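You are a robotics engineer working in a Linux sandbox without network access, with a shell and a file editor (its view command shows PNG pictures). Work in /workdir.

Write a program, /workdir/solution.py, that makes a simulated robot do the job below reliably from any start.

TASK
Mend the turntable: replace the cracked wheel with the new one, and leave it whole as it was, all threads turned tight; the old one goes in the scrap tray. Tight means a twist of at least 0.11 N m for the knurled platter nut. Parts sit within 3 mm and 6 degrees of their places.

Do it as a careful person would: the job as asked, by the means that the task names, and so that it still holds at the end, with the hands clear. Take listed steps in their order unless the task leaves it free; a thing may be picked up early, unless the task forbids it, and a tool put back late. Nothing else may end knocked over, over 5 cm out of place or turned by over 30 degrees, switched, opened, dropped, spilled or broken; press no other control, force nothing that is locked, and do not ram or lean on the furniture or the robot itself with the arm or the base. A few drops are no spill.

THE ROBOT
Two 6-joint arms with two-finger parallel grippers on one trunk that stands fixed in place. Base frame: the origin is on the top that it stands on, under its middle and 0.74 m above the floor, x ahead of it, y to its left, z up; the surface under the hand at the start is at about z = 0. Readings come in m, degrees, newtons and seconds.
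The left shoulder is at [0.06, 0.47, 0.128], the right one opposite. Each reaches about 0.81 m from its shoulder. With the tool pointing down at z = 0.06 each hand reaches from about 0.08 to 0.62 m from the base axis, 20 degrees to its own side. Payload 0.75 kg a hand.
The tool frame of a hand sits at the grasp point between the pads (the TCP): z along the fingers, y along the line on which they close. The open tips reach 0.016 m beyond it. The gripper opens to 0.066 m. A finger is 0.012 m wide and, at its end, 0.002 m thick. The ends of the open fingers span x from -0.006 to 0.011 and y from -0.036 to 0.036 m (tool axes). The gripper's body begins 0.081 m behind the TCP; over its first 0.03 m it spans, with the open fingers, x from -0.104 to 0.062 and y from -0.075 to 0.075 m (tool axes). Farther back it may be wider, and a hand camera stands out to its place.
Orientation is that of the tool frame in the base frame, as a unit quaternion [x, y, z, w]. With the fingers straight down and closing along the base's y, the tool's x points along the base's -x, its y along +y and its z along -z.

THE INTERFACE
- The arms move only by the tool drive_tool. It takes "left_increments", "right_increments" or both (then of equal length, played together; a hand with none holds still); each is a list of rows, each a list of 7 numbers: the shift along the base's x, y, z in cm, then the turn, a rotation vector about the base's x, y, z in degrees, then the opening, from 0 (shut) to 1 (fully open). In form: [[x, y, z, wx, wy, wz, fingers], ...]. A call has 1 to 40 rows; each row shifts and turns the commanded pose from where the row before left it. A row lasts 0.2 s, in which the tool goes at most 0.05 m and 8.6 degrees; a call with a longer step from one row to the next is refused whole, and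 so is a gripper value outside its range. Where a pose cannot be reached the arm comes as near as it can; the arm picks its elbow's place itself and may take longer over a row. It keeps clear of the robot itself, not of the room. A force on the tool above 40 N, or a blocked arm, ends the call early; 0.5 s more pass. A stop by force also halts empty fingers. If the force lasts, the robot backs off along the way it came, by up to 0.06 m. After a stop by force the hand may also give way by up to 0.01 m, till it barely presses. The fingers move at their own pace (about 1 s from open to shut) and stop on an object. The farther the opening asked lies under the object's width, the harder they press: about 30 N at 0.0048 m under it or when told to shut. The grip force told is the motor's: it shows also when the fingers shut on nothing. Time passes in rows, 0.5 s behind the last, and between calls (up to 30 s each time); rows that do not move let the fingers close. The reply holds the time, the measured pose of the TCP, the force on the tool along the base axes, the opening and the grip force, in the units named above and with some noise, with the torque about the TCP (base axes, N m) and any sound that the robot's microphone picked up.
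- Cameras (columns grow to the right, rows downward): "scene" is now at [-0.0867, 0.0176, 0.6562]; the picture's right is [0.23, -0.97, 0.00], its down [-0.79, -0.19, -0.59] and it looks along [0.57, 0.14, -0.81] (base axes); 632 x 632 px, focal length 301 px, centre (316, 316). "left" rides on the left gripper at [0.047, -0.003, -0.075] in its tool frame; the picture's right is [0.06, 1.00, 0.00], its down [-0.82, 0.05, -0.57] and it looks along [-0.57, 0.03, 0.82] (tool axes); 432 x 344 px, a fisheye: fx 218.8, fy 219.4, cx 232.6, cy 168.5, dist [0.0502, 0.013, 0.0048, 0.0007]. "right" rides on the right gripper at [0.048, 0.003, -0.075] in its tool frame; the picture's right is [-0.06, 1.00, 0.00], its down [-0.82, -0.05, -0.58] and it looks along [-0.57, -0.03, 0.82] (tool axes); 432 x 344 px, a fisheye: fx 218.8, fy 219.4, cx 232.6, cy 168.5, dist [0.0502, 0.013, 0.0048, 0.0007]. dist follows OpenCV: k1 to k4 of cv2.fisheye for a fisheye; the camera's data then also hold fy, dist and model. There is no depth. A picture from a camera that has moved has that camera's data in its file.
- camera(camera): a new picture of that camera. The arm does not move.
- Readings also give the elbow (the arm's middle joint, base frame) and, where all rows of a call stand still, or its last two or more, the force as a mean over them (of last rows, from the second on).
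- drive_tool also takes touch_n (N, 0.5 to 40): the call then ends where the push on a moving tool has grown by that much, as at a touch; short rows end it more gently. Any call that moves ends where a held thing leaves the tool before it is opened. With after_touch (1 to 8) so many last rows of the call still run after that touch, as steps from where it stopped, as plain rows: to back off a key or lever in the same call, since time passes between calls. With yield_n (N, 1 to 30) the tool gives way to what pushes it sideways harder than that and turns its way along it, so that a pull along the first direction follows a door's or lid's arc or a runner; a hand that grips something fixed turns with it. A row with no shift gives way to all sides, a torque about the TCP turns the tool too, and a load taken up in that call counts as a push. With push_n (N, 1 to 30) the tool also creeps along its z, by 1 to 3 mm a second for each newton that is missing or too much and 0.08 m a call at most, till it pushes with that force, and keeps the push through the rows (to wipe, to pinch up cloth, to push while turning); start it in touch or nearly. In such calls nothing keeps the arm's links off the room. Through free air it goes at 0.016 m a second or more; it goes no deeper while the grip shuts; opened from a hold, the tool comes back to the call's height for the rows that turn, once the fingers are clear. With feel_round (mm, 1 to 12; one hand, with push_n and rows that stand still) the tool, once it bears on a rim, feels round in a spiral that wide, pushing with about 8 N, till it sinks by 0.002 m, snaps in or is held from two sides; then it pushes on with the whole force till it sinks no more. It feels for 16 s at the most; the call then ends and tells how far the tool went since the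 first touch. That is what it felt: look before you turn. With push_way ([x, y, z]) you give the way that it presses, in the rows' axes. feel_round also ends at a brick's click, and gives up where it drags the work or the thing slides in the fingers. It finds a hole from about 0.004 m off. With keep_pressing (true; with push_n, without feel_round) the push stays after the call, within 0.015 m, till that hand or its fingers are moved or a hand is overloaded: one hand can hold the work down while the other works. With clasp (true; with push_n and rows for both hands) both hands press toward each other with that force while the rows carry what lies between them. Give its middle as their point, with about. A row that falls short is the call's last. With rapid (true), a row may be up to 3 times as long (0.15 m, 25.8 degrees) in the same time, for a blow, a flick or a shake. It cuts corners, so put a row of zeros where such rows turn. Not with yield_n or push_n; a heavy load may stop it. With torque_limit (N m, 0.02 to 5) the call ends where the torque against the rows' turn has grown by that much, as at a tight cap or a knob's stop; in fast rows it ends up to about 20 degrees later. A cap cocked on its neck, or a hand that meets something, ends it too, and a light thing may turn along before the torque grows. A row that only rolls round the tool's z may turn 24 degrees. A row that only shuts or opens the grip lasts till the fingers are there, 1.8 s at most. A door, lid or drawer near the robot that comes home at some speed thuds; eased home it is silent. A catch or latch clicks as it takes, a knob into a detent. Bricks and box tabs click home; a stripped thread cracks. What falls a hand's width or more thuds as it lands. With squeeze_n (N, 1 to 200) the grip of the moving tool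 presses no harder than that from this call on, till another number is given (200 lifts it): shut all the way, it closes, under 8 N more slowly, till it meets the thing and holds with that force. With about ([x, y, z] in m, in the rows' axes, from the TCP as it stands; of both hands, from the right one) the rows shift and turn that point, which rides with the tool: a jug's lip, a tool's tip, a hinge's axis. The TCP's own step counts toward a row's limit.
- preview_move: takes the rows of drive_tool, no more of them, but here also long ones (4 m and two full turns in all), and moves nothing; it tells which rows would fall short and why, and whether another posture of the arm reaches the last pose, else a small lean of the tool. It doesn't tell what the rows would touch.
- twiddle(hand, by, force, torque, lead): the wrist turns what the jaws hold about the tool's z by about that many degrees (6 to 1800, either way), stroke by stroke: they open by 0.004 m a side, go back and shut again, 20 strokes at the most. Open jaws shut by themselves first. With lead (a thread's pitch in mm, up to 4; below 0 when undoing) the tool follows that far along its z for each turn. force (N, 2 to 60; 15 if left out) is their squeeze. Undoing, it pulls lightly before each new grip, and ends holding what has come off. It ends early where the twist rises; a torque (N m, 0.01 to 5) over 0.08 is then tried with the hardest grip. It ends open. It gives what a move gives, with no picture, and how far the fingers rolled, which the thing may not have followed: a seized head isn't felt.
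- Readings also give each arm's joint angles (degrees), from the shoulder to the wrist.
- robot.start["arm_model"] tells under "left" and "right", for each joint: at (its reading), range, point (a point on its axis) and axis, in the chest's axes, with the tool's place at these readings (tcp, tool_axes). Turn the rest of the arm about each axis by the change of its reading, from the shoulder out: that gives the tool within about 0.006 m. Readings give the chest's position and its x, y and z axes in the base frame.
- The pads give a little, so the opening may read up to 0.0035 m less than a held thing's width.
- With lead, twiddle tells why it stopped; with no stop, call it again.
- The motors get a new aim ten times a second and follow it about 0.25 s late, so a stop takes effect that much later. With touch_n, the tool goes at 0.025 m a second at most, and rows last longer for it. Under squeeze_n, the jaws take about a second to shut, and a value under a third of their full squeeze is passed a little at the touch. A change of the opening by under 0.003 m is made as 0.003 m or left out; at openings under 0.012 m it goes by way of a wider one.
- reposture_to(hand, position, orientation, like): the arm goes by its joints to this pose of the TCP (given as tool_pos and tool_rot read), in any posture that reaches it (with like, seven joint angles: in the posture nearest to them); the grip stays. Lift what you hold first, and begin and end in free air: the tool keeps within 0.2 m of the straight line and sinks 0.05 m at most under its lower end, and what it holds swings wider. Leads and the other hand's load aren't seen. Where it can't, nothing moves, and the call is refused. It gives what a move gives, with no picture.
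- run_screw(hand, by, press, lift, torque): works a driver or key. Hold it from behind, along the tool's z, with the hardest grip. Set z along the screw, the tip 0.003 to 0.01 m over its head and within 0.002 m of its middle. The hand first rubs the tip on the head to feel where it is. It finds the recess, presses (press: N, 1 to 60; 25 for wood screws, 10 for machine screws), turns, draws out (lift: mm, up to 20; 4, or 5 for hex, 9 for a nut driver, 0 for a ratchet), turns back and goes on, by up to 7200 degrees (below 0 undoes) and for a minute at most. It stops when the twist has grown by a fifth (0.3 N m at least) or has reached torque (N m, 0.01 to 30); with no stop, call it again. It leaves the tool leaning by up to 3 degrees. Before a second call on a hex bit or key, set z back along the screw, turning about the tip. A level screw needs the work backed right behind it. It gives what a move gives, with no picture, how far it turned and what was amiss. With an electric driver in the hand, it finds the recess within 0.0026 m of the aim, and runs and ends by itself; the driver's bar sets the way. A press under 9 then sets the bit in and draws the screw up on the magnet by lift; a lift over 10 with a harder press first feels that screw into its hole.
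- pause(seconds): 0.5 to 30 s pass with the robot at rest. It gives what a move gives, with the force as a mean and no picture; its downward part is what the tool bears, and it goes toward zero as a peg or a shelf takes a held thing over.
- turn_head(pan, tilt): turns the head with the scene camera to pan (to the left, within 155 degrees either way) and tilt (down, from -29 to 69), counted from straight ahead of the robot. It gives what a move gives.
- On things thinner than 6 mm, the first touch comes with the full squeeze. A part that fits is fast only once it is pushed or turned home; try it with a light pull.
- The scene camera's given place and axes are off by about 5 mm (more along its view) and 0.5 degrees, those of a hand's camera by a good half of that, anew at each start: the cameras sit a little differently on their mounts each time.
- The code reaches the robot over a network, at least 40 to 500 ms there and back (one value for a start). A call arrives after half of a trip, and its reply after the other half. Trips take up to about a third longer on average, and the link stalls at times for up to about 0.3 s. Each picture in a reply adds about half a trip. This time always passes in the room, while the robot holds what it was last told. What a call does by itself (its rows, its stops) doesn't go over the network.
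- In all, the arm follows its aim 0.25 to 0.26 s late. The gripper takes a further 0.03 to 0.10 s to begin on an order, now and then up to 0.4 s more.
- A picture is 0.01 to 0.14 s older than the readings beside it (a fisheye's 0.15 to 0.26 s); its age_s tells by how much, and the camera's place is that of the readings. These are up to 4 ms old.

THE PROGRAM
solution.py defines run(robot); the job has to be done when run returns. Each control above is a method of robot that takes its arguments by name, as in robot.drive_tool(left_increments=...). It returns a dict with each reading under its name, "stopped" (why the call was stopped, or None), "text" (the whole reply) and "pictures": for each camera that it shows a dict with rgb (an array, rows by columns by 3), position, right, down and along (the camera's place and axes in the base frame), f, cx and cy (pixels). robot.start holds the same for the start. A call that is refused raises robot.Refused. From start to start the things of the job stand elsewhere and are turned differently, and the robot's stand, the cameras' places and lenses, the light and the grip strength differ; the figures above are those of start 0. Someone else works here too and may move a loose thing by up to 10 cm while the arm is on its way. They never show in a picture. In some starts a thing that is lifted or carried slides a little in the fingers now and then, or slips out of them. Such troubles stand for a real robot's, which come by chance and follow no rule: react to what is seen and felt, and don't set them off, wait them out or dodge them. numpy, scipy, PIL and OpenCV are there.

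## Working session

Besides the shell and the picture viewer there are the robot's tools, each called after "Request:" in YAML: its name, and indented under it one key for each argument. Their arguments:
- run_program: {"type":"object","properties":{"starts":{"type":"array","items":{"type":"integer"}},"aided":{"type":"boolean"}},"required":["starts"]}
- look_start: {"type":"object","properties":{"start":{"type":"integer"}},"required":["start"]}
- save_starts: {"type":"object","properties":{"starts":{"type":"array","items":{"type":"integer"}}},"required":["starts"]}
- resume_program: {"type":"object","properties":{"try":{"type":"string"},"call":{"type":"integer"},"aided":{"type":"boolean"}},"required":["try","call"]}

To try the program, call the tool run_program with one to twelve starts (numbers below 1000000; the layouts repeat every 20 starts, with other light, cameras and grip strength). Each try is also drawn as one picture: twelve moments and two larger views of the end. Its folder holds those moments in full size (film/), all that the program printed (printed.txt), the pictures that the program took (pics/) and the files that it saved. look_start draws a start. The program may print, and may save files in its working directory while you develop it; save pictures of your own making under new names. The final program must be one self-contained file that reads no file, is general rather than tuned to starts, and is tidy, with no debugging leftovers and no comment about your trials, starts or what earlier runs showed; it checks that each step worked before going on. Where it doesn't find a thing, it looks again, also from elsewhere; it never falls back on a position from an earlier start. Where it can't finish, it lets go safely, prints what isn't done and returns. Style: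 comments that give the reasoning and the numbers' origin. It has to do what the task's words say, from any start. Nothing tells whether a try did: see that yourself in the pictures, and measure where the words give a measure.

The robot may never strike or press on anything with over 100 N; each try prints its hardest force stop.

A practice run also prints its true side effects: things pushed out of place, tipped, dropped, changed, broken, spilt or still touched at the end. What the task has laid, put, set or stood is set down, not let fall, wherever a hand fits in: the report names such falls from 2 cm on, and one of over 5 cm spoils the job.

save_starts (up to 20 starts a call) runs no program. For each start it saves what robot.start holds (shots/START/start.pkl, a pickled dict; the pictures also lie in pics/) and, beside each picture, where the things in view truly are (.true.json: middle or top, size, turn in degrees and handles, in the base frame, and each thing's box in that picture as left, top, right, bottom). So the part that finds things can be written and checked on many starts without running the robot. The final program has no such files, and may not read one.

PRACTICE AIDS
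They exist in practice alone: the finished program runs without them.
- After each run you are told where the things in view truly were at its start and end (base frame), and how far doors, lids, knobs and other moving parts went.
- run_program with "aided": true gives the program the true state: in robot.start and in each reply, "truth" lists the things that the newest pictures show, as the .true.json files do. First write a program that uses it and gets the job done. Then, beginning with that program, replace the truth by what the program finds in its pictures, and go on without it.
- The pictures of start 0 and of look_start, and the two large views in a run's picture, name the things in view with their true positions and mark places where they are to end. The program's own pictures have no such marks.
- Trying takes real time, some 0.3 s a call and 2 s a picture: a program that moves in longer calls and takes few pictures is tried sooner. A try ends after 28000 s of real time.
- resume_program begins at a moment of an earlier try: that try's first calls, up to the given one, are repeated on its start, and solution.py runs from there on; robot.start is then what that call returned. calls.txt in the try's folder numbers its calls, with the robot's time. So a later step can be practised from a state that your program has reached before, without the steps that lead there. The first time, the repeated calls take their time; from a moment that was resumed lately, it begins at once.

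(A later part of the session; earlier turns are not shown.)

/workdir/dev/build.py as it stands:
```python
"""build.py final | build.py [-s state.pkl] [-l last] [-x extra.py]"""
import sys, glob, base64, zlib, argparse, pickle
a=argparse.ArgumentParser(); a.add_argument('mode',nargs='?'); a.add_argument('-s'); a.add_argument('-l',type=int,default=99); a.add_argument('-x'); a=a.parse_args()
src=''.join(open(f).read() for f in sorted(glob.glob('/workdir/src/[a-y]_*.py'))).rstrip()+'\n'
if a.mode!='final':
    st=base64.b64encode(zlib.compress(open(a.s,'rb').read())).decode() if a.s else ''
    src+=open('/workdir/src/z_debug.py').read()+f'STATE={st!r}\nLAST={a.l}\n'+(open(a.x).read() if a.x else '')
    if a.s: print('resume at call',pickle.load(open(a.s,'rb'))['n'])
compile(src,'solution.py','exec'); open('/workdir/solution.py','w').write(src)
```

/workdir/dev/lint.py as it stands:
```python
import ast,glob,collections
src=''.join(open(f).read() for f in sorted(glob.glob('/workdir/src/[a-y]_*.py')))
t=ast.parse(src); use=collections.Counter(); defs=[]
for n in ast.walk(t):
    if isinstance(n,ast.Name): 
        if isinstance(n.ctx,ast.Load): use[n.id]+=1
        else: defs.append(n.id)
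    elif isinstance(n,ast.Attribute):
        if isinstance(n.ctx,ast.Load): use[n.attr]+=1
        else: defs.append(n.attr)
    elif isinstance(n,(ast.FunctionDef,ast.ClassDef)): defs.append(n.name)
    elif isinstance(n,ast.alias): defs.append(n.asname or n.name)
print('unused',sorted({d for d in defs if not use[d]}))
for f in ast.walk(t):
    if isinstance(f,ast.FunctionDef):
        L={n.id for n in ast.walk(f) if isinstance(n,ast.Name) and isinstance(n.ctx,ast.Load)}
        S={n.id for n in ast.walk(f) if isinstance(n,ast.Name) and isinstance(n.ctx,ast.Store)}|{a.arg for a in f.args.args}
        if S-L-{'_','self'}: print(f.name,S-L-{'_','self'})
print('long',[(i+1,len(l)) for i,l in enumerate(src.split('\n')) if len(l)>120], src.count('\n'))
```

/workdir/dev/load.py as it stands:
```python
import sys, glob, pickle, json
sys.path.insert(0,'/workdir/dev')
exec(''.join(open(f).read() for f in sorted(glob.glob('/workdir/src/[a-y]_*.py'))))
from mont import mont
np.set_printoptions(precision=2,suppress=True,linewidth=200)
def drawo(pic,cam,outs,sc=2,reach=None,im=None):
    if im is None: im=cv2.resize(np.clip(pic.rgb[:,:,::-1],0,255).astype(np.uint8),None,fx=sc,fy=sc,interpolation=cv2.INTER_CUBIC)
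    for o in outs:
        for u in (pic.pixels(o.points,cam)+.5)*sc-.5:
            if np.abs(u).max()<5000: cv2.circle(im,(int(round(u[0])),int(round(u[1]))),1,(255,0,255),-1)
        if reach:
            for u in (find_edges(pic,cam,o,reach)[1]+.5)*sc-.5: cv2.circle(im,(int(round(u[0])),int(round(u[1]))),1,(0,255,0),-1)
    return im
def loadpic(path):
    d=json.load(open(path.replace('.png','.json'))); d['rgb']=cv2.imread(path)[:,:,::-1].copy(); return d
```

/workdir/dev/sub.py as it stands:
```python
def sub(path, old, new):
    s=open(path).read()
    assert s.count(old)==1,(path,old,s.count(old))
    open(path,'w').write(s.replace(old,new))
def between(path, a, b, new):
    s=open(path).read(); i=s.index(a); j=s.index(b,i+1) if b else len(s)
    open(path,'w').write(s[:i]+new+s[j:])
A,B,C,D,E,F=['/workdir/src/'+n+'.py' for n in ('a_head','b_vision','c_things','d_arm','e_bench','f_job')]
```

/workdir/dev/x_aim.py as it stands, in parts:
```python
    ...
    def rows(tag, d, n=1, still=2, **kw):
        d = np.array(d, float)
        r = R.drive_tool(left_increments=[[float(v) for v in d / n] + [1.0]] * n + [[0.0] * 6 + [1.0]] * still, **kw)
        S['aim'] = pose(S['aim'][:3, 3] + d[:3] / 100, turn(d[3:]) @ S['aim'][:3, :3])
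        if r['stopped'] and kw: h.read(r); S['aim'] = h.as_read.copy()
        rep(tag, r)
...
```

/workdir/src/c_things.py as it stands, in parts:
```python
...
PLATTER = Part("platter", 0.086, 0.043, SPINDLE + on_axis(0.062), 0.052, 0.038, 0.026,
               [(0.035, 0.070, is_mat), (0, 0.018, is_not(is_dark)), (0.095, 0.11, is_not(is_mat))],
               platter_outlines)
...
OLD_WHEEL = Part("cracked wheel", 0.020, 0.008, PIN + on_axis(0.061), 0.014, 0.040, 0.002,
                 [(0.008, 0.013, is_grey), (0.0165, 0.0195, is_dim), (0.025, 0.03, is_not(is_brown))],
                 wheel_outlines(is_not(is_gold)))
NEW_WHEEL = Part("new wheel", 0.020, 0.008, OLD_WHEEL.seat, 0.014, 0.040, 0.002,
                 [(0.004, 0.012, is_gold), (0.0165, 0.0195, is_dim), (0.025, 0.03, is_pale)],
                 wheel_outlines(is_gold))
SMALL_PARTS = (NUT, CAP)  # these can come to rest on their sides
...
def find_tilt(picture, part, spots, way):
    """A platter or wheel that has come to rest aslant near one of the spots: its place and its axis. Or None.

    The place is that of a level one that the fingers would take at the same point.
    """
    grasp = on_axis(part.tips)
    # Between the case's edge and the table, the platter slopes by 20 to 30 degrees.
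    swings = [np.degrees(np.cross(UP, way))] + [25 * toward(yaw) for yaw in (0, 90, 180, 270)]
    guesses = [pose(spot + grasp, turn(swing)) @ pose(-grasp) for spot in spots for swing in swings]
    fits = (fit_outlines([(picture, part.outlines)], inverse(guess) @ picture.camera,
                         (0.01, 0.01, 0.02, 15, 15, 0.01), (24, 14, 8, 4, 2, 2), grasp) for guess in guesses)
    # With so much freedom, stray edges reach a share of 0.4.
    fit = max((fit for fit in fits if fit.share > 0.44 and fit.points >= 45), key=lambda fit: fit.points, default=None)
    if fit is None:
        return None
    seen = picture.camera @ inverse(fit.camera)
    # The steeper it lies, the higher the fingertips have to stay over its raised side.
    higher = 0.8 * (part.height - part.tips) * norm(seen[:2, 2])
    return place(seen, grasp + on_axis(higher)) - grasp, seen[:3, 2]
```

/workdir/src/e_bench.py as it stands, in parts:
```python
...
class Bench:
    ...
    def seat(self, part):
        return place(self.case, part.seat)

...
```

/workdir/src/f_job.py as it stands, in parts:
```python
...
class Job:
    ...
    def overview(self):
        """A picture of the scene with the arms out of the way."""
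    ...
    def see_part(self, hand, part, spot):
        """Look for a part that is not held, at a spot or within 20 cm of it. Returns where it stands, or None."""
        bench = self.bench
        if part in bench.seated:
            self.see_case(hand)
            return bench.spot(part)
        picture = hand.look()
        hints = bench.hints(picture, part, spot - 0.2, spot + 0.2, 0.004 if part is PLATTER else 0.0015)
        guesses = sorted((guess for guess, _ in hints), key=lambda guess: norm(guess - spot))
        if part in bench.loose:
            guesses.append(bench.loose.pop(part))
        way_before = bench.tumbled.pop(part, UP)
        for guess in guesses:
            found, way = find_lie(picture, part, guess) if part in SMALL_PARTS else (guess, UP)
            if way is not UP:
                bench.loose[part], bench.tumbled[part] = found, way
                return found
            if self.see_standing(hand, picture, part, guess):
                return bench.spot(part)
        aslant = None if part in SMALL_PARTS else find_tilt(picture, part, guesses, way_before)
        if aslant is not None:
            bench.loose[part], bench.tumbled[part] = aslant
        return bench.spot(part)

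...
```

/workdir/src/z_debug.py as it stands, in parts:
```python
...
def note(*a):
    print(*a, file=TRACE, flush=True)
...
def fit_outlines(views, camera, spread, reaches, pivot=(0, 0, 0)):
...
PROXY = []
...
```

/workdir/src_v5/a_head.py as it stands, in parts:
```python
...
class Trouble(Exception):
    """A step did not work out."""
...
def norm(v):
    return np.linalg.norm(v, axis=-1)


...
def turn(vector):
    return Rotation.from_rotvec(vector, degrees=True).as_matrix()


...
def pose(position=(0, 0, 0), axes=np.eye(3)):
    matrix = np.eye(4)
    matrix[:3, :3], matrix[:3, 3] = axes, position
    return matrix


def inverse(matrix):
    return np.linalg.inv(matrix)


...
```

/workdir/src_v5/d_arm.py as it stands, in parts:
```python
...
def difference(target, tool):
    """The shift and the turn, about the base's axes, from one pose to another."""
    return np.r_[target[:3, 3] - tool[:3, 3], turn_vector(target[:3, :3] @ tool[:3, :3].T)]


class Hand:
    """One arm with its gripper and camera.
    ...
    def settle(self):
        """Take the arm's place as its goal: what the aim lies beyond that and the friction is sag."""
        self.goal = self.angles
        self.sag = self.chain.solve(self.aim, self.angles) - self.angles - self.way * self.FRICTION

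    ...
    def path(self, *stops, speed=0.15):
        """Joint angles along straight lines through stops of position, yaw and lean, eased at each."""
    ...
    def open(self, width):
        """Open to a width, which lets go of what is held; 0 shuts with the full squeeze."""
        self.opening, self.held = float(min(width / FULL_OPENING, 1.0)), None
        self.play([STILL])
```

```bash
cd /workdir && python3 - <<'E'
import sys; sys.path.insert(0,'dev')
from sub import *
between(C, "    guesses = [pose(spot + grasp", "    # The steeper", '''    seen, most = None, 44
    for guess in (pose(spot + grasp, turn(swing)) @ pose(-grasp) for spot in spots for swing in swings):
        fit = fit_outlines([(picture, part.outlines)], inverse(guess) @ picture.camera,
                           (0.01, 0.01, part.radius / 4, 15, 15, 0.01), (24, 14, 8, 4, 2, 2), grasp)
        found = picture.camera @ inverse(fit.camera)
        # With so much freedom, stray edges reach a share of 0.4, and other round things match from afar.
        if fit.share > 0.44 and fit.points > most and norm(difference(found, guess)[:3]) < 0.8 * part.radius:
            seen, most = found, fit.points
    if seen is None:
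        return None
''')
sub(C, "norm(difference(found, guess)[:3])", "norm((found - guess)[:3, 3])")
E
time python3 dev/t_tilt2.py
cat > dev/x_wheel.py <<'E'
# dev only: let go of the wheels and the platter on purpose near their pins, to test the recovery
PLAN = {}
def plan(job):
    if not PLAN:
        rng = np.random.default_rng(int(abs(job.robot.start['left_force'][0] * 1e3 + job.robot.start['left_tool_pos'][0] * 1e5 + job.robot.start['right_torque'][1] * 1e6)))
        PLAN.update({OLD_WHEEL: rng.uniform(0.005, 0.13), NEW_WHEEL: rng.uniform(0.005, 0.08), PLATTER: rng.uniform(0.005, 0.17)}); print('PLAN', [round(v, 3) for v in PLAN.values()])
    return PLAN
_play = Hand.play
def play2(h, rows, **o):
    job = PROXY[0].job; part = h.held
    if part and not o and plan(job).get(part) and (part is not PLATTER or NEW_WHEEL in job.bench.seated):
        d = norm((h.position + np.cumsum([r[:3] for r in rows], axis=0) - job.bench.seat(part))[:, :2])
        past = d > PLAN[part] if part is OLD_WHEEL else d < PLAN[part]
        if past.any():
            k = int(np.argmax(past)); PLAN[part] = None
            _play(h, rows[:k + 1])
            note('INJECT drop', part.name, round(d[k] * 1000)); h.open(part.width + 0.008); h.open(0); h.settle()
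            raise Trouble(f'the {part.name} has slipped out of the fingers')
    return _play(h, rows, **o)
Hand.play = play2
def extra(job): job.overview()
E
python3 dev/lint.py; python3 dev/build.py -l 8 -x dev/x_wheel.py
```

```text
156 107
2001 110 cracked wheel BAD 97 30 0.0
2409 85 cracked wheel BAD 1000 38 None
2409 107 cracked wheel BAD 994 56 0.0
2409 116 cracked wheel BAD 243 44 0.0
2409 121 cracked wheel BAD 31 32 0.0
2612 111 cracked wheel BAD 74 38 0.0
2612 113 cracked wheel BAD 50 28 0.0
2612 131 cracked wheel BAD 81 78 0.0
2612 138 cracked wheel BAD 76 38 0.0
2612 140 platter BAD 7 18 29.0
2612 140 cracked wheel BAD 42 30 0.0
2612 156 cracked wheel BAD 85 77 0.0
2612 163 cracked wheel BAD 29 39 0.0
2612 165 cracked wheel BAD 44 28 0.0
2612 181 cracked wheel BAD 31 62 0.0
2612 189 cracked wheel BAD 77 39 0.0
2612 191 cracked wheel BAD 64 28 0.0
2714 127 cracked wheel BAD 32 39 0.0
2714 147 cracked wheel BAD 25 40 0.0
2916 109 cracked wheel BAD 65 52 0.0
2916 113 cracked wheel BAD 60 49 0.0
2916 119 cracked wheel BAD 130 60 0.0
2916 133 cracked wheel BAD 64 52 0.0
2916 137 cracked wheel BAD 62 49 0.0
2916 142 cracked wheel BAD 127 61 0.0
3118 102 cracked wheel BAD 143 42 0.0
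3118 110 cracked wheel BAD 71 40 0.0
3118 112 cracked wheel BAD 74 34 0.0
3118 125 cracked wheel BAD 59 76 0.0
3118 134 cracked wheel BAD 76 33 0.0
3118 147 cracked wheel BAD 25 75 0.0
3118 151 cracked wheel BAD 36 58 0.0
3118 154 cracked wheel BAD 78 39 0.0
3118 156 cracked wheel BAD 74 33 0.0
3118 169 cracked wheel BAD 134 42 0.0
3118 176 cracked wheel BAD 68 39 0.0
3118 178 cracked wheel BAD 66 34 0.0
3200 105 cracked wheel BAD 1034 54 0.0
3200 117 cracked wheel BAD 62 39 0.0
3200 119 cracked wheel BAD 54 33 0.0
3302 106 cracked wheel BAD 1023 56 0.0
3505 104 cracked wheel BAD 62 58 0.0
3708 103 cracked wheel BAD 1000 55 None
3708 110 cracked wheel BAD 155 38 0.0
3913 102 cracked wheel BAD 1000 43 None
3913 124 cracked wheel BAD 94 44 0.0
3913 143 cracked wheel BAD 99 44 0.0
3913 147 cracked wheel BAD 100 44 0.0
3913 149 cracked wheel BAD 128 34 0.0
unused ['_', '__init__', 'run']
deck_outlines {'eye'}
tray_outlines {'eye'}
long [] 1745
real	1m36.737s
user	2m25.313s
sys	0m0.479s
```

```bash
cd /workdir && python3 - <<'E'
import sys; sys.path.insert(0,'dev')
from sub import *
between(C, "    seen, most = None, 44", "    # The steeper", '''    guesses = [pose(spot + grasp, turn(swing)) @ pose(-grasp) for spot in spots for swing in swings]
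    fits = (fit_outlines([(picture, part.outlines)], inverse(guess) @ picture.camera,
                         (0.01, 0.01, part.radius / 4, 15, 15, 0.01), (24, 14, 8, 4, 2, 2), grasp) for guess in guesses)
    # With so much freedom, stray edges reach a share of 0.4.
    fit = max((fit for fit in fits if fit.share > 0.44 and fit.points >= 45), key=lambda fit: fit.points, default=None)
    if fit is None:
        return None
    seen = picture.camera @ inverse(fit.camera)
''')
sub(F, "aslant = None if part in SMALL_PARTS else find_tilt(picture, part, guesses, way_before)", "aslant = find_tilt(picture, part, guesses, way_before) if part is PLATTER else None")
E
python3 dev/lint.py; python3 dev/build.py -l 8 -x dev/x_wheel.py
```

```text
unused ['_', '__init__', 'run']
deck_outlines {'eye'}
tray_outlines {'eye'}
long [] 1743
```

Request:
run_program:
  starts: [3913,2001,2409,3302,3505,3708,4015,2612,2714,2916,3118,3200]
  aided: true

```text
start 3913: the program ran to its end; ended at 793 s after 500 calls; force stops 0; side effects: none; picture: runs/027_start3913/film.png
truly, at the start (base frame, m): turntable case middle [0.281, 0.156, 0.057], turned -156.0 degrees; new wheel middle [0.306, -0.066, 0.004], turned 123.0 degrees; platter middle [0.305, 0.166, 0.084], turned -156.0 degrees; knurled platter nut middle [0.305, 0.166, 0.113], turned -156.0 degrees; scrap tray top [0.339, -0.203, 0.004], turned -120.0 degrees; scrap tray middle [0.339, -0.203, 0.011], turned -120.0 degrees; service leaflet middle [0.596, 0.045, 0.133], turned -99.0 degrees
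truly, at the end (base frame, m): turntable case middle [0.281, 0.156, 0.057], turned -156.0 degrees; platter middle [0.305, 0.167, 0.084], turned -95.0 degrees; knurled platter nut middle [0.303, 0.345, 0.007], turned 136.0 degrees; cracked wheel middle [0.337, -0.201, 0.008], turned 121.0 degrees; scrap tray top [0.339, -0.202, 0.004], turned -120.0 degrees; scrap tray middle [0.339, -0.202, 0.011], turned -120.0 degrees
PLAN [0.022, 0.058, 0.152]
Trouble in scrap_wheel: the cracked wheel has slipped out of the fingers
Trouble in fit_wheel: the new wheel has slipped out of the fingers
Trouble in fit_platter: the platter has slipped out of the fingers
END 500

start 2001: the program ran to its end; ended at 763 s after 390 calls; force stops 0; side effects: none; picture: runs/027_start2001/film.png
truly, at the start (base frame, m): turntable case middle [0.215, 0.178, 0.057], turned -61.0 degrees; new wheel middle [0.151, -0.075, 0.004], turned 104.0 degrees; platter middle [0.203, 0.201, 0.084], turned -61.0 degrees; knurled platter nut middle [0.203, 0.201, 0.113], turned -61.0 degrees; scrap tray top [0.275, -0.165, 0.004], turned 114.0 degrees; scrap tray middle [0.275, -0.165, 0.011], turned 114.0 degrees; service leaflet middle [0.503, 0.102, 0.133], turned -92.0 degrees
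truly, at the end (base frame, m): turntable case middle [0.215, 0.177, 0.057], turned -60.0 degrees; new wheel middle [0.28, -0.023, 0.004], turned -29.0 degrees; platter middle [0.358, 0.502, 0.022], turned 10.0 degrees; wheel cap middle [0.218, 0.276, 0.063], turned 154.0 degrees; knurled platter nut middle [0.307, 0.382, 0.007], turned -110.0 degrees; cracked wheel middle [0.272, -0.163, 0.008], turned 42.0 degrees; scrap tray top [0.275, -0.165, 0.004], turned 114.0 degrees; scrap tray middle [0.275, -0.165, 0.011], turned 114.0 degrees; service leaflet middle [0.503, 0.102, 0.133], turned -92.0 degrees
PLAN [0.124, 0.02, 0.156]
Trouble in scrap_wheel: the cracked wheel has slipped out of the fingers
Trouble in scrap_wheel: the cracked wheel is not where it was
Trouble in fit_wheel: the new wheel is not where it was
Trouble in fit_wheel: the new wheel is not where it was
Trouble in fit_wheel: the new wheel is not where it was
Trouble in fit_wheel: the new wheel is not where it was
Trouble in fit_wheel: the new wheel is not where it was
FAILED Trouble('gave up')

start 2409: the program ran to its end; ended at 731 s after 443 calls; force stops 1, the hardest at 40 N; side effects: none; picture: runs/027_start2409/film.png
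truly, at the start (base frame, m): turntable case middle [0.343, 0.222, 0.057], turned -79.0 degrees; new wheel middle [0.321, 0.017, 0.004], turned -163.0 degrees; platter middle [0.338, 0.248, 0.084], turned -79.0 degrees; knurled platter nut middle [0.338, 0.248, 0.113], turned -79.0 degrees; scrap tray top [0.439, -0.084, 0.004], turned -99.0 degrees; scrap tray middle [0.439, -0.084, 0.011], turned -99.0 degrees
truly, at the end (base frame, m): turntable case middle [0.343, 0.222, 0.057], turned -79.0 degrees; new wheel middle [0.287, 0.256, 0.071], turned 90.0 degrees; platter middle [0.38, 0.533, 0.022], turned -29.0 degrees; wheel cap middle [0.378, 0.309, 0.063], turned 130.0 degrees; knurled platter nut middle [0.312, 0.416, 0.007], turned 162.0 degrees; cracked wheel middle [0.436, -0.083, 0.008], turned 137.0 degrees; scrap tray top [0.439, -0.084, 0.004], turned -99.0 degrees; service leaflet middle [0.602, 0.214, 0.133], turned -92.0 degrees
PLAN [0.068, 0.015, 0.152]
Trouble in scrap_wheel: the cracked wheel has slipped out of the fingers
Trouble in fit_wheel: the new wheel has slipped out of the fingers
Trouble in fit_wheel: the new wheel is not where it was
Trouble in fit_wheel: the new wheel is not where it was
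Trouble in fit_wheel: the new wheel is not where it was
Trouble in fit_wheel: the new wheel is not where it was
FAILED Trouble('gave up')

start 3302: the program ran to its end; ended at 632 s after 374 calls; force stops 0; side effects: none; picture: runs/027_start3302/film.png
truly, at the start (base frame, m): turntable case middle [0.258, 0.226, 0.057], turned -87.0 degrees; new wheel middle [0.194, -0.049, 0.004], turned 106.0 degrees; platter middle [0.257, 0.252, 0.084], turned -87.0 degrees; knurled platter nut middle [0.257, 0.252, 0.113], turned -87.0 degrees; scrap tray top [0.359, -0.007, 0.004], turned 55.0 degrees; service leaflet middle [0.579, 0.154, 0.133], turned -83.0 degrees
truly, at the end (base frame, m): turntable case middle [0.258, 0.225, 0.057], turned -87.0 degrees; new wheel middle [0.207, 0.277, 0.076], turned 15.0 degrees; platter middle [0.388, 0.517, 0.022], turned -29.0 degrees; wheel cap middle [0.301, 0.311, 0.063], turned 161.0 degrees; knurled platter nut middle [0.289, 0.43, 0.007], turned -91.0 degrees; cracked wheel middle [0.361, -0.005, 0.008], turned 170.0 degrees; scrap tray top [0.359, -0.007, 0.004], turned 55.0 degrees; service leaflet middle [0.579, 0.154, 0.133], turned -83.0 degrees
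PLAN [0.093, 0.02, 0.062]
Trouble in scrap_wheel: the cracked wheel has slipped out of the fingers
Trouble in fit_wheel: the new wheel has slipped out of the fingers
Trouble in fit_wheel: the new wheel is not where it was
Trouble in fit_wheel: the new wheel is not where it was
Trouble in fit_wheel: the fingers missed the new wheel
Trouble in fit_wheel: the new wheel is not where it was
FAILED Trouble('gave up')

start 3505: the program ran to its end; ended at 671 s after 405 calls; force stops 0; side effects: none; picture: runs/027_start3505/film.png
truly, at the start (base frame, m): turntable case middle [0.26, 0.121, 0.057], turned -85.0 degrees; new wheel middle [0.261, -0.193, 0.004], turned -26.0 degrees; platter middle [0.257, 0.147, 0.084], turned -85.0 degrees; knurled platter nut middle [0.257, 0.147, 0.113], turned -85.0 degrees; scrap tray top [0.431, -0.101, 0.004], turned -91.0 degrees; scrap tray middle [0.431, -0.101, 0.011], turned -91.0 degrees; service leaflet middle [0.651, 0.155, 0.133], turned -82.0 degrees
truly, at the end (base frame, m): turntable case middle [0.26, 0.121, 0.057], turned -85.0 degrees; new wheel middle [0.207, 0.16, 0.071], turned -158.0 degrees; platter middle [0.344, 0.468, 0.022], turned -26.0 degrees; wheel cap middle [0.3, 0.21, 0.063], turned 162.0 degrees; knurled platter nut middle [0.279, 0.32, 0.007], turned -178.0 degrees; cracked wheel middle [0.432, -0.094, 0.008], turned -137.0 degrees; scrap tray top [0.432, -0.095, 0.004], turned -91.0 degrees
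PLAN [0.118, 0.013, 0.084]
Trouble in scrap_wheel: the cracked wheel has slipped out of the fingers
Trouble in fit_wheel: the new wheel has slipped out of the fingers
Trouble in fit_wheel: the new wheel is not where it was
Trouble in fit_wheel: the new wheel is not where it was
Trouble in fit_wheel: the new wheel is not where it was
Trouble in fit_wheel: the new wheel is not where it was
FAILED Trouble('gave up')

start 3708: the program ran to its end; ended at 468 s after 281 calls; force stops 0; side effects: none; picture: runs/027_start3708/film.png
truly, at the start (base frame, m): turntable case middle [0.27, 0.054, 0.057], turned -142.0 degrees; new wheel middle [0.262, -0.293, 0.004], turned -149.0 degrees; platter middle [0.291, 0.07, 0.084], turned -142.0 degrees; knurled platter nut middle [0.291, 0.07, 0.113], turned -142.0 degrees; scrap tray top [0.378, -0.281, 0.004], turned -71.0 degrees; scrap tray middle [0.378, -0.281, 0.011], turned -71.0 degrees; service leaflet middle [0.591, 0.052, 0.133], turned -92.0 degrees
truly, at the end (base frame, m): turntable case middle [0.271, 0.054, 0.057], turned -143.0 degrees; new wheel middle [0.262, -0.293, 0.004], turned -149.0 degrees; platter middle [0.342, 0.469, 0.022], turned -83.0 degrees; wheel cap middle [0.367, 0.068, 0.063], turned 108.0 degrees; knurled platter nut middle [0.299, 0.278, 0.007], turned 153.0 degrees; cracked wheel middle [0.278, 0.113, 0.064], turned 121.0 degrees; scrap tray top [0.378, -0.281, 0.004], turned -71.0 degrees; scrap tray middle [0.378, -0.281, 0.011], turned -71.0 degrees
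PLAN [0.042, 0.02, 0.17]
Trouble in scrap_wheel: the cracked wheel has slipped out of the fingers
Trouble in scrap_wheel: the fingers missed the cracked wheel
Trouble in scrap_wheel: the fingers missed the cracked wheel
Trouble in scrap_wheel: the fingers missed the cracked wheel
Trouble in scrap_wheel: the fingers missed the cracked wheel
FAILED Trouble('gave up')

start 4015: the program ran to its end; ended at 552 s after 363 calls; force stops 0; side effects: none; picture: runs/027_start4015/film.png
truly, at the start (base frame, m): turntable case middle [0.252, 0.259, 0.057], turned -126.0 degrees; new wheel middle [0.349, 0.059, 0.004], turned 92.0 degrees; platter middle [0.267, 0.28, 0.084], turned -126.0 degrees; knurled platter nut middle [0.267, 0.28, 0.113], turned -126.0 degrees; scrap tray top [0.181, -0.021, 0.004], turned -24.0 degrees; service leaflet middle [0.58, 0.194, 0.133], turned -83.0 degrees
truly, at the end (base frame, m): turntable case middle [0.252, 0.259, 0.057], turned -126.0 degrees; platter middle [0.273, 0.308, 0.108], turned -122.0 degrees; knurled platter nut middle [0.363, 0.465, 0.007], turned 159.0 degrees; cracked wheel middle [0.18, -0.017, 0.008], turned 62.0 degrees; scrap tray top [0.181, -0.021, 0.004], turned -24.0 degrees; service leaflet middle [0.58, 0.194, 0.133], turned -83.0 degrees
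PLAN [0.063, 0.069, 0.018]
Trouble in scrap_wheel: the cracked wheel has slipped out of the fingers
Trouble in fit_wheel: the new wheel has slipped out of the fingers
Trouble in fit_platter: the platter has slipped out of the fingers
Trouble in fit_platter: the turntable is not where it was
Trouble in fit_platter: the turntable is not where it was
Trouble in fit_platter: the turntable is not where it was
Trouble in fit_platter: the turntable is not where it was
FAILED Trouble('gave up')

start 2612: the program ran to its end; ended at 924 s after 554 calls; force stops 1, the hardest at 40 N; side effects: none; picture: runs/027_start2612/film.png
truly, at the start (base frame, m): turntable case middle [0.274, 0.234, 0.057], turned -123.0 degrees; new wheel middle [0.145, -0.079, 0.004], turned 171.0 degrees; platter middle [0.288, 0.256, 0.084], turned -123.0 degrees; knurled platter nut middle [0.288, 0.256, 0.113], turned -123.0 degrees; scrap tray top [0.27, -0.024, 0.004], turned -11.0 degrees; service leaflet middle [0.587, 0.222, 0.133], turned -94.0 degrees
truly, at the end (base frame, m): turntable case middle [0.275, 0.234, 0.057], turned -124.0 degrees; platter middle [0.29, 0.256, 0.084], turned 151.0 degrees; knurled platter nut middle [0.311, 0.513, 0.007], turned -122.0 degrees; cracked wheel middle [0.27, -0.023, 0.008], turned -116.0 degrees; scrap tray top [0.271, -0.024, 0.004], turned -11.0 degrees; service leaflet middle [0.587, 0.222, 0.133], turned -94.0 degrees
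PLAN [0.09, 0.057, 0.101]
Trouble in scrap_wheel: the cracked wheel has slipped out of the fingers
Trouble in fit_wheel: the new wheel has slipped out of the fingers
Trouble in fit_platter: the platter has slipped out of the fingers
Trouble in fit_platter: the platter does not lie square in the fingers
END 554

start 2714: the program ran to its end; ended at 742 s after 439 calls; force stops 0; side effects: none; picture: runs/027_start2714/film.png
truly, at the start (base frame, m): turntable case middle [0.219, 0.142, 0.057], turned -103.0 degrees; new wheel middle [0.287, -0.155, 0.004], turned -105.0 degrees; platter middle [0.225, 0.167, 0.084], turned -103.0 degrees; knurled platter nut middle [0.225, 0.167, 0.113], turned -103.0 degrees; scrap tray top [0.417, -0.111, 0.004], turned -70.0 degrees; scrap tray middle [0.417, -0.111, 0.011], turned -70.0 degrees; service leaflet middle [0.644, 0.123, 0.133], turned -88.0 degrees
truly, at the end (base frame, m): turntable case middle [0.218, 0.143, 0.057], turned -103.0 degrees; new wheel middle [0.187, 0.215, 0.065], turned -116.0 degrees; platter middle [0.251, 0.24, 0.09], turned -97.0 degrees; knurled platter nut middle [0.275, 0.341, 0.007], turned 173.0 degrees; cracked wheel middle [0.417, -0.108, 0.008], turned -46.0 degrees; scrap tray top [0.417, -0.111, 0.004], turned -70.0 degrees; scrap tray middle [0.417, -0.111, 0.011], turned -70.0 degrees
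PLAN [0.055, 0.028, 0.056]
Trouble in scrap_wheel: the cracked wheel has slipped out of the fingers
Trouble in fit_wheel: the new wheel has slipped out of the fingers
Trouble in fit_wheel: the left hand has met something on its way down
Trouble in fit_platter: the platter has slipped out of the fingers
Trouble in fit_platter: the turntable is not where it was
Trouble in fit_platter: the turntable is not where it was
Trouble in fit_platter: the turntable is not where it was
Trouble in fit_platter: the turntable is not where it was
FAILED Trouble('gave up')

start 2916: the program ran to its end; ended at 773 s after 443 calls; force stops 0; side effects: none; picture: runs/027_start2916/film.png
truly, at the start (base frame, m): turntable case middle [0.18, 0.015, 0.057], turned -95.0 degrees; new wheel middle [0.123, -0.186, 0.004], turned 3.0 degrees; platter middle [0.182, 0.041, 0.084], turned -95.0 degrees; knurled platter nut middle [0.182, 0.041, 0.113], turned -95.0 degrees; scrap tray top [0.301, -0.26, 0.004], turned 111.0 degrees; service leaflet middle [0.45, 0.112, 0.133], turned -103.0 degrees; scrap tray middle [0.301, -0.26, 0.011], turned 111.0 degrees
truly, at the end (base frame, m): turntable case middle [0.18, 0.015, 0.057], turned -95.0 degrees; new wheel middle [0.139, 0.082, 0.065], turned 29.0 degrees; platter middle [0.196, 0.116, 0.09], turned -87.0 degrees; knurled platter nut middle [0.239, 0.256, 0.007], turned -169.0 degrees; cracked wheel middle [0.297, -0.261, 0.008], turned 154.0 degrees; scrap tray top [0.301, -0.26, 0.004], turned 111.0 degrees; scrap tray middle [0.301, -0.26, 0.011], turned 111.0 degrees; service leaflet middle [0.45, 0.112, 0.133], turned -103.0 degrees
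PLAN [0.123, 0.077, 0.039]
Trouble in scrap_wheel: the cracked wheel has slipped out of the fingers
Trouble in fit_wheel: the new wheel has slipped out of the fingers
Trouble in fit_platter: the platter has slipped out of the fingers
Trouble in fit_platter: the turntable is not where it was
Trouble in fit_platter: the turntable is not where it was
Trouble in fit_platter: the turntable is not where it was
Trouble in fit_platter: the turntable is not where it was
FAILED Trouble('gave up')

start 3118: the program ran to its end; ended at 852 s after 506 calls; force stops 0; side effects: none; picture: runs/027_start3118/film.png
truly, at the start (base frame, m): turntable case middle [0.248, 0.111, 0.057], turned -65.0 degrees; new wheel middle [0.445, 0.053, 0.004], turned 56.0 degrees; platter middle [0.237, 0.135, 0.084], turned -65.0 degrees; knurled platter nut middle [0.237, 0.135, 0.113], turned -65.0 degrees; scrap tray top [0.357, -0.174, 0.004], turned -112.0 degrees; scrap tray middle [0.357, -0.174, 0.011], turned -112.0 degrees; service leaflet middle [0.64, 0.113, 0.133], turned -98.0 degrees
truly, at the end (base frame, m): turntable case middle [0.248, 0.112, 0.057], turned -65.0 degrees; new wheel middle [0.195, 0.144, 0.071], turned 45.0 degrees; platter middle [0.337, 0.474, 0.022], turned -2.0 degrees; wheel cap middle [0.257, 0.21, 0.063], turned 149.0 degrees; knurled platter nut middle [0.254, 0.333, 0.007], turned -157.0 degrees; cracked wheel middle [0.356, -0.174, 0.008], turned -103.0 degrees; scrap tray top [0.357, -0.174, 0.004], turned -112.0 degrees; scrap tray middle [0.357, -0.174, 0.011], turned -112.0 degrees
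PLAN [0.046, 0.014, 0.154]
Trouble in scrap_wheel: the cracked wheel has slipped out of the fingers
Trouble in fit_wheel: the new wheel has slipped out of the fingers
Trouble in fit_wheel: the new wheel is nowhere in sight
Trouble in fit_wheel: the new wheel is nowhere in sight
Trouble in fit_wheel: the new wheel is nowhere in sight
Trouble in fit_wheel: the new wheel is nowhere in sight
FAILED Trouble('gave up')

start 3200: the program ran to its end; ended at 847 s after 509 calls; force stops 0; side effects: none; picture: runs/027_start3200/film.png
truly, at the start (base frame, m): turntable case middle [0.259, 0.189, 0.057], turned -43.0 degrees; new wheel middle [0.234, -0.153, 0.004], turned 145.0 degrees; platter middle [0.24, 0.206, 0.084], turned -43.0 degrees; knurled platter nut middle [0.24, 0.206, 0.113], turned -43.0 degrees; scrap tray top [0.419, -0.113, 0.004], turned -56.0 degrees; scrap tray middle [0.419, -0.113, 0.011], turned -56.0 degrees
truly, at the end (base frame, m): turntable case middle [0.259, 0.189, 0.057], turned -43.0 degrees; new wheel middle [0.181, 0.186, 0.073], turned 133.0 degrees; platter middle [0.369, 0.51, 0.022], turned 23.0 degrees; wheel cap middle [0.232, 0.284, 0.063], turned 42.0 degrees; knurled platter nut middle [0.329, 0.385, 0.007], turned -131.0 degrees; cracked wheel middle [0.422, -0.118, 0.008], turned 115.0 degrees; scrap tray top [0.421, -0.116, 0.004], turned -55.0 degrees; scrap tray middle [0.421, -0.116, 0.011], turned -55.0 degrees
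PLAN [0.062, 0.011, 0.055]
Trouble in scrap_wheel: the cracked wheel has slipped out of the fingers
Trouble in fit_wheel: the new wheel has slipped out of the fingers
Trouble in fit_wheel: the new wheel is nowhere in sight
Trouble in fit_wheel: the new wheel is nowhere in sight
Trouble in fit_wheel: the new wheel is nowhere in sight
Trouble in fit_wheel: the new wheel is nowhere in sight
FAILED Trouble('gave up')
```

```bash
cd /workdir && f() { sed -E 's/_run_code\///; s/\/play2//; s/ +/ /g; s/\[ /[/g; s/ \]/]/g; s/, /,/g' | cut -c1-150; }; awk '/===== 5/{s=1} s' runs/027_start2001/trace.txt | grep "TRUTH new\|TROUBLE\|part new\|cam \|fit \|free_spot" | f | head -48; echo; awk '/INJECT/{s=1} s' runs/027_start3708/trace.txt | grep "TRUTH crack\|TROUBLE\|part crack\|grip" | f | head -14; echo; awk '/INJECT drop platter/{s=1} s' runs/027_start2612/trace.txt | grep "TRUTH plat\|TRUTH knur\|TROUBLE\|part plat\|held\|free_spot\|stopped" | f | head -40
```

```text
 277 cam right take/reach_round/see_part
 fit 118 1.0 moved [0.55 0.42 2.25] [-0.22 -0.53 0.]
 part new wheel [142.72 -65.75 0.] in tool [-9.4 2.55 52.2] dz -1.5 
 280 cam right take/reach_round/see_part
 fit 116 0.98 moved [-0.15 -0.45 -0.07] [-0.79 -0.61 0.]
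 part new wheel [143.17 -65.52 0.] in tool [1.46 -0.04 35.92] dz -1.3 
 282 cam right take/reach_round/see_part
 fit 117 0.99 moved [0.69 0.24 -0.44] [-0.95 -0.39 0.]
 part new wheel [143.8 -65.46 0.] in tool [1.91 -0.39 21.94] dz -1.8 
 286 cam right logged/fit_wheel/fetch
 TRUTH new wheel (0.148,-0.076,0.013) 103.0 1
 fit 99 0.98 moved [-0.01 -0.31 0.1] [-1.28 -0.7 0.]
 free_spot new wheel [275. -15. 0.]
 289 cam right fit_wheel/fetch/set_down
 TRUTH new wheel (0.281,-0.022,0.022) -30.0 2
 fit 100 0.99 moved [-0.1 0.02 -0.03] [-0.26 -1.22 0.]
 306 cam left take/reach_round/see_part
 TRUTH new wheel (0.28,-0.023,0.004) -29.0 0
 fit 118 1.0 moved [-1.16 -3.74 13.42] [-0.17 -0.1 -0.]
 fit 118 1.0 moved [-4.49 -9.69 9.32] [-0.15 -0.07 -0.]
 part new wheel
TROUBLE the new wheel is not where it was ['fit_wheel','fetch','take','reach_round','see']
 314 cam scene _recover/recover/overview
 fit 125 0.5 moved [-4.4 -2.53 1.71] [0. 0. -0.01]
 315 cam scene fetch/locate/overview
 319 cam right fetch/locate/see_part
 fit 118 1.0 moved [-0.12 0.32 2.16] [-0.19 -0.12 -0.]
 part new wheel [268.31 -14.44 0.] in tool [-50.68 13.15 192.23] dz -0.2 
 325 cam left take/reach_round/see_part
 fit 118 1.0 moved [-0.93 -3.43 13.45] [-0.54 0.08 0.]
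 fit 118 1.0 moved [1.14 -6.34 11.49] [-0.53 0.08 0.]
 part new wheel
TROUBLE the new wheel is not where it was ['fit_wheel','fetch','take','reach_round','see']
 333 cam scene _recover/recover/overview
 fit 126 0.5 moved [-4.4 -2.53 1.71] [0. 0. -0.01]
 334 cam scene fetch/locate/overview
 338 cam right fetch/locate/see_part
 fit 118 1.0 moved [-0.41 -0.21 -0.07] [-0.49 0.04 0.]
 part new wheel [267.95 -14.61 0.] in tool [-50.52 12.25 190.24] dz -0.1 
 342 cam left take/reach_round/see_part
 fit 118 1.0 moved [-0.79 -3.54 13.64] [-0.38 0.01 0.]
 fit 118 1.0 moved [1.76 -6.47 11.66] [-0.36 0. 0.]
 part new wheel
TROUBLE the new wheel is not where it was ['fit_wheel','fetch','take','reach_round','see']
 350 cam scene _recover/recover/overview
 fit 126 0.5 moved [-4.41 -2.53 1.7] [0. 0. -0.01]
 351 cam scene fetch/locate/overview
 355 cam right fetch/locate/see_part

TROUBLE the cracked wheel has slipped out of the fingers ['scrap_wheel','fetch','set_down','travel','arrive','drive','play2']
 TRUTH cracked wheel (0.278,0.11,0.064) 114.0 175
 part cracked wheel
 part cracked wheel [276.07 113.13 58.] in tool [-39.24 -1.14 132.37] dz 0.2 
 part cracked wheel [276.37 112.38 58.] in tool [0.83 -0.42 49.11] dz -1.3 
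 part cracked wheel [277.21 112.2 58.] in tool [1.78 1.35 22.44] dz -1.6 
 220 370.1 L grip/open n=1 p=[279.3 104.4 77.6] F=[1.0,-0.9,9.0] Tz=0.16 w=44.4 q6=22.3 
TROUBLE the fingers missed the cracked wheel ['scrap_wheel','fetch','take','lift','grip']
 TRUTH cracked wheel (0.278,0.112,0.064) 117.0 175
 part cracked wheel [276.69 113.96 58.] in tool [4.72 -0.91 49.27] dz -1.4 
 part cracked wheel [277.44 113.59 58.] in tool [2.03 0.47 22.05] dz -1.7 
 235 396.9 L grip/open n=1 p=[278.8 105.3 78.9] F=[-1.2,3.2,6.0] Tz=0.05 w=43.9 q6=32.0 
TROUBLE the fingers missed the cracked wheel ['scrap_wheel','fetch','take','lift','grip']
 TRUTH cracked wheel (0.278,0.112,0.064) 118.0 175

TROUBLE the platter has slipped out of the fingers ['fit_platter','fit_loosely','slide_on','travel','arrive','drive','play2']
 TRUTH platter (0.329,0.385,0.058) -104.0 27
 TRUTH knurled platter nut (0.314,0.517,0.007) -122.0 0
 part platter [336.36 386.68 41.23] in tool [-29.57 -32.62 148.4] dz -0.2 [0.17 0.42 0.89]
 part platter [336.93 386.19 41.14] in tool [1.39 0.25 85.79] dz -0.2 [0.18 0.42 0.89]
 part platter [337.19 387.38 41.04] in tool [1.41 -0.34 70.4] dz -0.2 [0.18 0.44 0.88]
 part platter [337.69 387.59 40.67] in tool [2.52 -1.17 46.26] dz -0.2 [0.18 0.44 0.88]
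 TRUTH platter (0.327,0.386,0.068) -103.0 26
 held False platter [3. 0. 40.81] tilt None off seat [-135.02 -38.85 -10.22]
 free_spot platter [395. 575. 0.]
 TRUTH platter (0.379,0.578,0.076) -153.0 26
 held False platter [3. 0. 40.81] tilt None off seat [-324.06 -93.84 -1.85]
 TRUTH platter (0.386,0.58,0.029) -148.0 5
 TRUTH knurled platter nut (0.315,0.517,0.007) -121.0 0
 part platter [395.03 574.88 0.] in tool [4.83 -0.72 77.87] dz -7.5 
 part platter [395.1 575.37 0.] in tool [1.37 -0.01 46.57] dz -6.7 
 TRUTH platter (0.385,0.576,0.037) -148.0 5
 TRUTH knurled platter nut (0.315,0.517,0.007) -122.0 0
 held False platter [1.62 -0.5 41.54] tilt [-5.39 1.3] off seat [-320.1 -92.22 -53.46]
 free_spot platter [395. 575. 0.]
 TRUTH platter (0.386,0.58,0.048) -148.0 5
 held False platter [1.68 -0.43 41.56] tilt [-5.33 1.35] off seat [-324.94 -93.96 -42.58]
 TRUTH platter (0.388,0.579,0.029) -149.0 5
 part platter [396.43 574.32 0.] in tool [2.68 -0.95 84.99] dz -7.4 
 part platter [396.6 575.11 0.] in tool [1.15 0.26 46.89] dz -7.0 
 TRUTH platter (0.386,0.579,0.037) -148.0 5
 held False platter [1.2 -0.48 41.66] tilt [-5.31 1.23] off seat [-323.44 -92.93 -53.4]
 free_spot platter [395. 575. 0.]
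 TRUTH platter (0.386,0.579,0.049) -149.0 5
 held False platter [1.25 -0.49 41.7] tilt [-5.26 1.16] off seat [-324.34 -92.96 -41.76]
TROUBLE the platter does not lie square in the fingers ['fit_platter','fetch']
 TRUTH platter (0.386,0.58,0.029) -149.0 5
 part platter [398.24 577.54 0.] in tool [-1.06 0.98 76.58] dz -7.3 
 part platter [398.54 577.4 0.] in tool [2.3 -0.4 71.74] dz -7.4 
 part platter [398.63 577.86 0.] in tool [1.41 0.54 45.64] dz -6.9 
 TRUTH platter (0.388,0.576,0.031) -148.0 1
 TRUTH knurled platter nut (0.311,0.513,0.007) -122.0 0
 held True platter [0.04 0.04 48.08] tilt [0.03 0.26] off seat [-327.52 -89.03 -58.83]
 TRUTH platter (0.287,0.255,0.15) 152.0 1
 held True platter [0.14 0.04 48.2] tilt [0.15 0.08] off seat [-1.21 -0.31 66.67]
```

```bash
cd /workdir && f() { sed -E 's/_run_code\///; s/\/play2//; s/ +/ /g; s/\[ /[/g; s/ \]/]/g; s/, /,/g' | cut -c1-170; }; awk '/===== 4/{s=1} /===== 5/{s=0} s' runs/027_start2001/trace.txt | grep "TRUTH crack\|TROUBLE\|part crack\|cam \|fit \|free_spot\|case \[" | f | head -60; for r in runs/02[0-2]_*; do grep -h "part .* dz" $r/trace.txt 2>/dev/null; done | awk '{for(i=1;i<=NF;i++) if($i=="dz") print $(i+1)}' | sort -n | awk '{a[NR]=$1} END{print NR, a[1],a[int(NR*.01)],a[int(NR*.5)],a[int(NR*.99)],a[NR]}'
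```

```text
 175 cam left reach_round/see_part/see_case
 fit 194 0.79 moved [1.27 1.96 1.54] [-0.84 -0.49 0.18]
 case [207.37 185.47] -60.3 tool in case [-63.26 -47.83 112.82] tilt [0.22 -0.19] offs [-0. 0.05 0.07 2.16 -0.64 1.09] shift [-5.2 16.04 0.08]
 part cracked wheel [134.91 217.48 61.] in tool [0.9 -0.64 51.81] dz 0.1 
 177 cam left reach_round/see_part/see_case
 fit 154 0.64 moved [-0.59 1.04 -0.17] [-0.62 0.08 0.01]
 case [207.37 185.47] -60.3 tool in case [-64.32 -48.98 82.23] tilt [-0.25 0.18] offs [-0. 0.05 0.07 2.41 -0.67 1.01] shift [-4.3 15.93 -0.15]
 part cracked wheel [134.91 217.48 61.] in tool [1.82 0.69 21.23] dz -0.2 
 181 cam left logged/scrap_wheel/fetch
 TRUTH cracked wheel (0.143,0.208,0.091) -60.0 1
 fit 92 0.92 moved [0.09 -0.19 0.2] [0.85 -0.66 -0.]
 free_spot cracked wheel [270. -15. 0.]
TROUBLE the cracked wheel has slipped out of the fingers ['scrap_wheel','fetch','set_down','travel','arrive','drive','play2']
 192 cam scene _recover/recover/overview
 TRUTH cracked wheel (0.208,0.091,0.073) -15.0 36
 fit 126 0.5 moved [-4.39 -2.52 1.7] [0. 0. -0.]
 193 cam scene fetch/locate/overview
 197 cam left fetch/locate/see_part
 fit 56 0.47 moved [-0.58 1.01 -5.77] [0.64 0.17 -0.]
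 part cracked wheel [199.82 98.62 58.] in tool [-17.37 -7.83 127.79] dz -5.5 
 201 cam left take/reach_round/see_part
 fit 57 0.48 moved [-1.87 1.57 -6.54] [1.39 0.42 0.]
 part cracked wheel [198.96 100.68 58.] in tool [4.66 0.07 45.73] dz -11.7 
 203 cam left take/reach_round/see_part
 fit 47 0.4 moved [-1.79 0.83 0.92] [1.01 0.23 0.]
 fit 48 0.41 moved [-1.73 0.24 0.54] [1.01 0.21 0.]
 fit 15 0.13 moved [2.36 1.94 7.19] [-0.15 0.37 0.]
 fit 13 0.12 moved [-0.16 2.21 3.26] [0.04 -0.12 -0.]
 fit 11 0.11 moved [-0.46 -0.99 5.57] [0.05 -0.21 -0.]
 fit 11 0.11 moved [-0.89 -3.31 3.89] [0.09 -0.2 -0.]
 fit 10 0.1 moved [2.02 -3.57 3.69] [0.09 -0.2 -0.]
 fit 11 0.11 moved [4.31 -1.38 1.48] [0.16 -0.1 -0.]
 fit 48 0.41 moved [0.22 0.78 0.93] [1.01 0.21 0.]
 part cracked wheel
TROUBLE the cracked wheel is not where it was ['scrap_wheel','fetch','take','reach_round','see']
 211 cam scene _recover/recover/overview
 fit 126 0.5 moved [-4.39 -2.51 1.7] [0. 0. -0.]
 212 cam scene fetch/locate/overview
 216 cam left fetch/locate/see_part
 fit 64 0.54 moved [-0.98 -1.83 1.76] [0.6 -0.01 -0.]
 part cracked wheel [199.53 100.58 58.] in tool [-15.6 -7.94 134.18] dz -9.2 
 220 cam left take/reach_round/see_part
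 fit 58 0.49 moved [-1.58 0.23 -1.83] [1.29 0.18 -0.]
 part cracked wheel [198.99 100.53 58.] in tool [1.56 0.47 49.31] dz -10.8 
 222 cam left take/reach_round/see_part
 fit 49 0.42 moved [-1.59 1.71 -0.39] [0.94 0.41 0.]
 fit 50 0.42 moved [-1.72 0.53 -1.18] [0.93 0.37 0.]
 part cracked wheel [199.55 100.03 58.] in tool [0.96 1.09 21.65] dz -12.1 
 226 cam left logged/scrap_wheel/fetch
 TRUTH cracked wheel (0.207,0.091,0.084) -15.0 36
 fit 42 0.42 moved [0.08 -0.17 0.63] [0.57 0.37 0.]
 fit 40 0.4 moved [0.09 2.55 -3.1] [0.76 0.38 0.]
 free_spot cracked wheel [275. -15. 0.]
 230 cam left scrap_wheel/fetch/set_down
 TRUTH cracked wheel (0.284,-0.023,0.034) -12.0 36
 fit 53 0.54 moved [-0.01 -0.03 0.36] [0.89 0.92 0.]
 247 cam right take/reach_round/see_part
 TRUTH cracked wheel (0.287,-0.027,0.004) -18.0 0
 fit 99 0.84 moved [-0.25 -0.02 -3.53] [-0.85 -0.25 -0.]
 part cracked wheel [280.23 -20. 0.] in tool [-4.33 -0.71 47.19] dz -2.8 
628 -26.7 -13.3 -0.2 9.6 15.0
```

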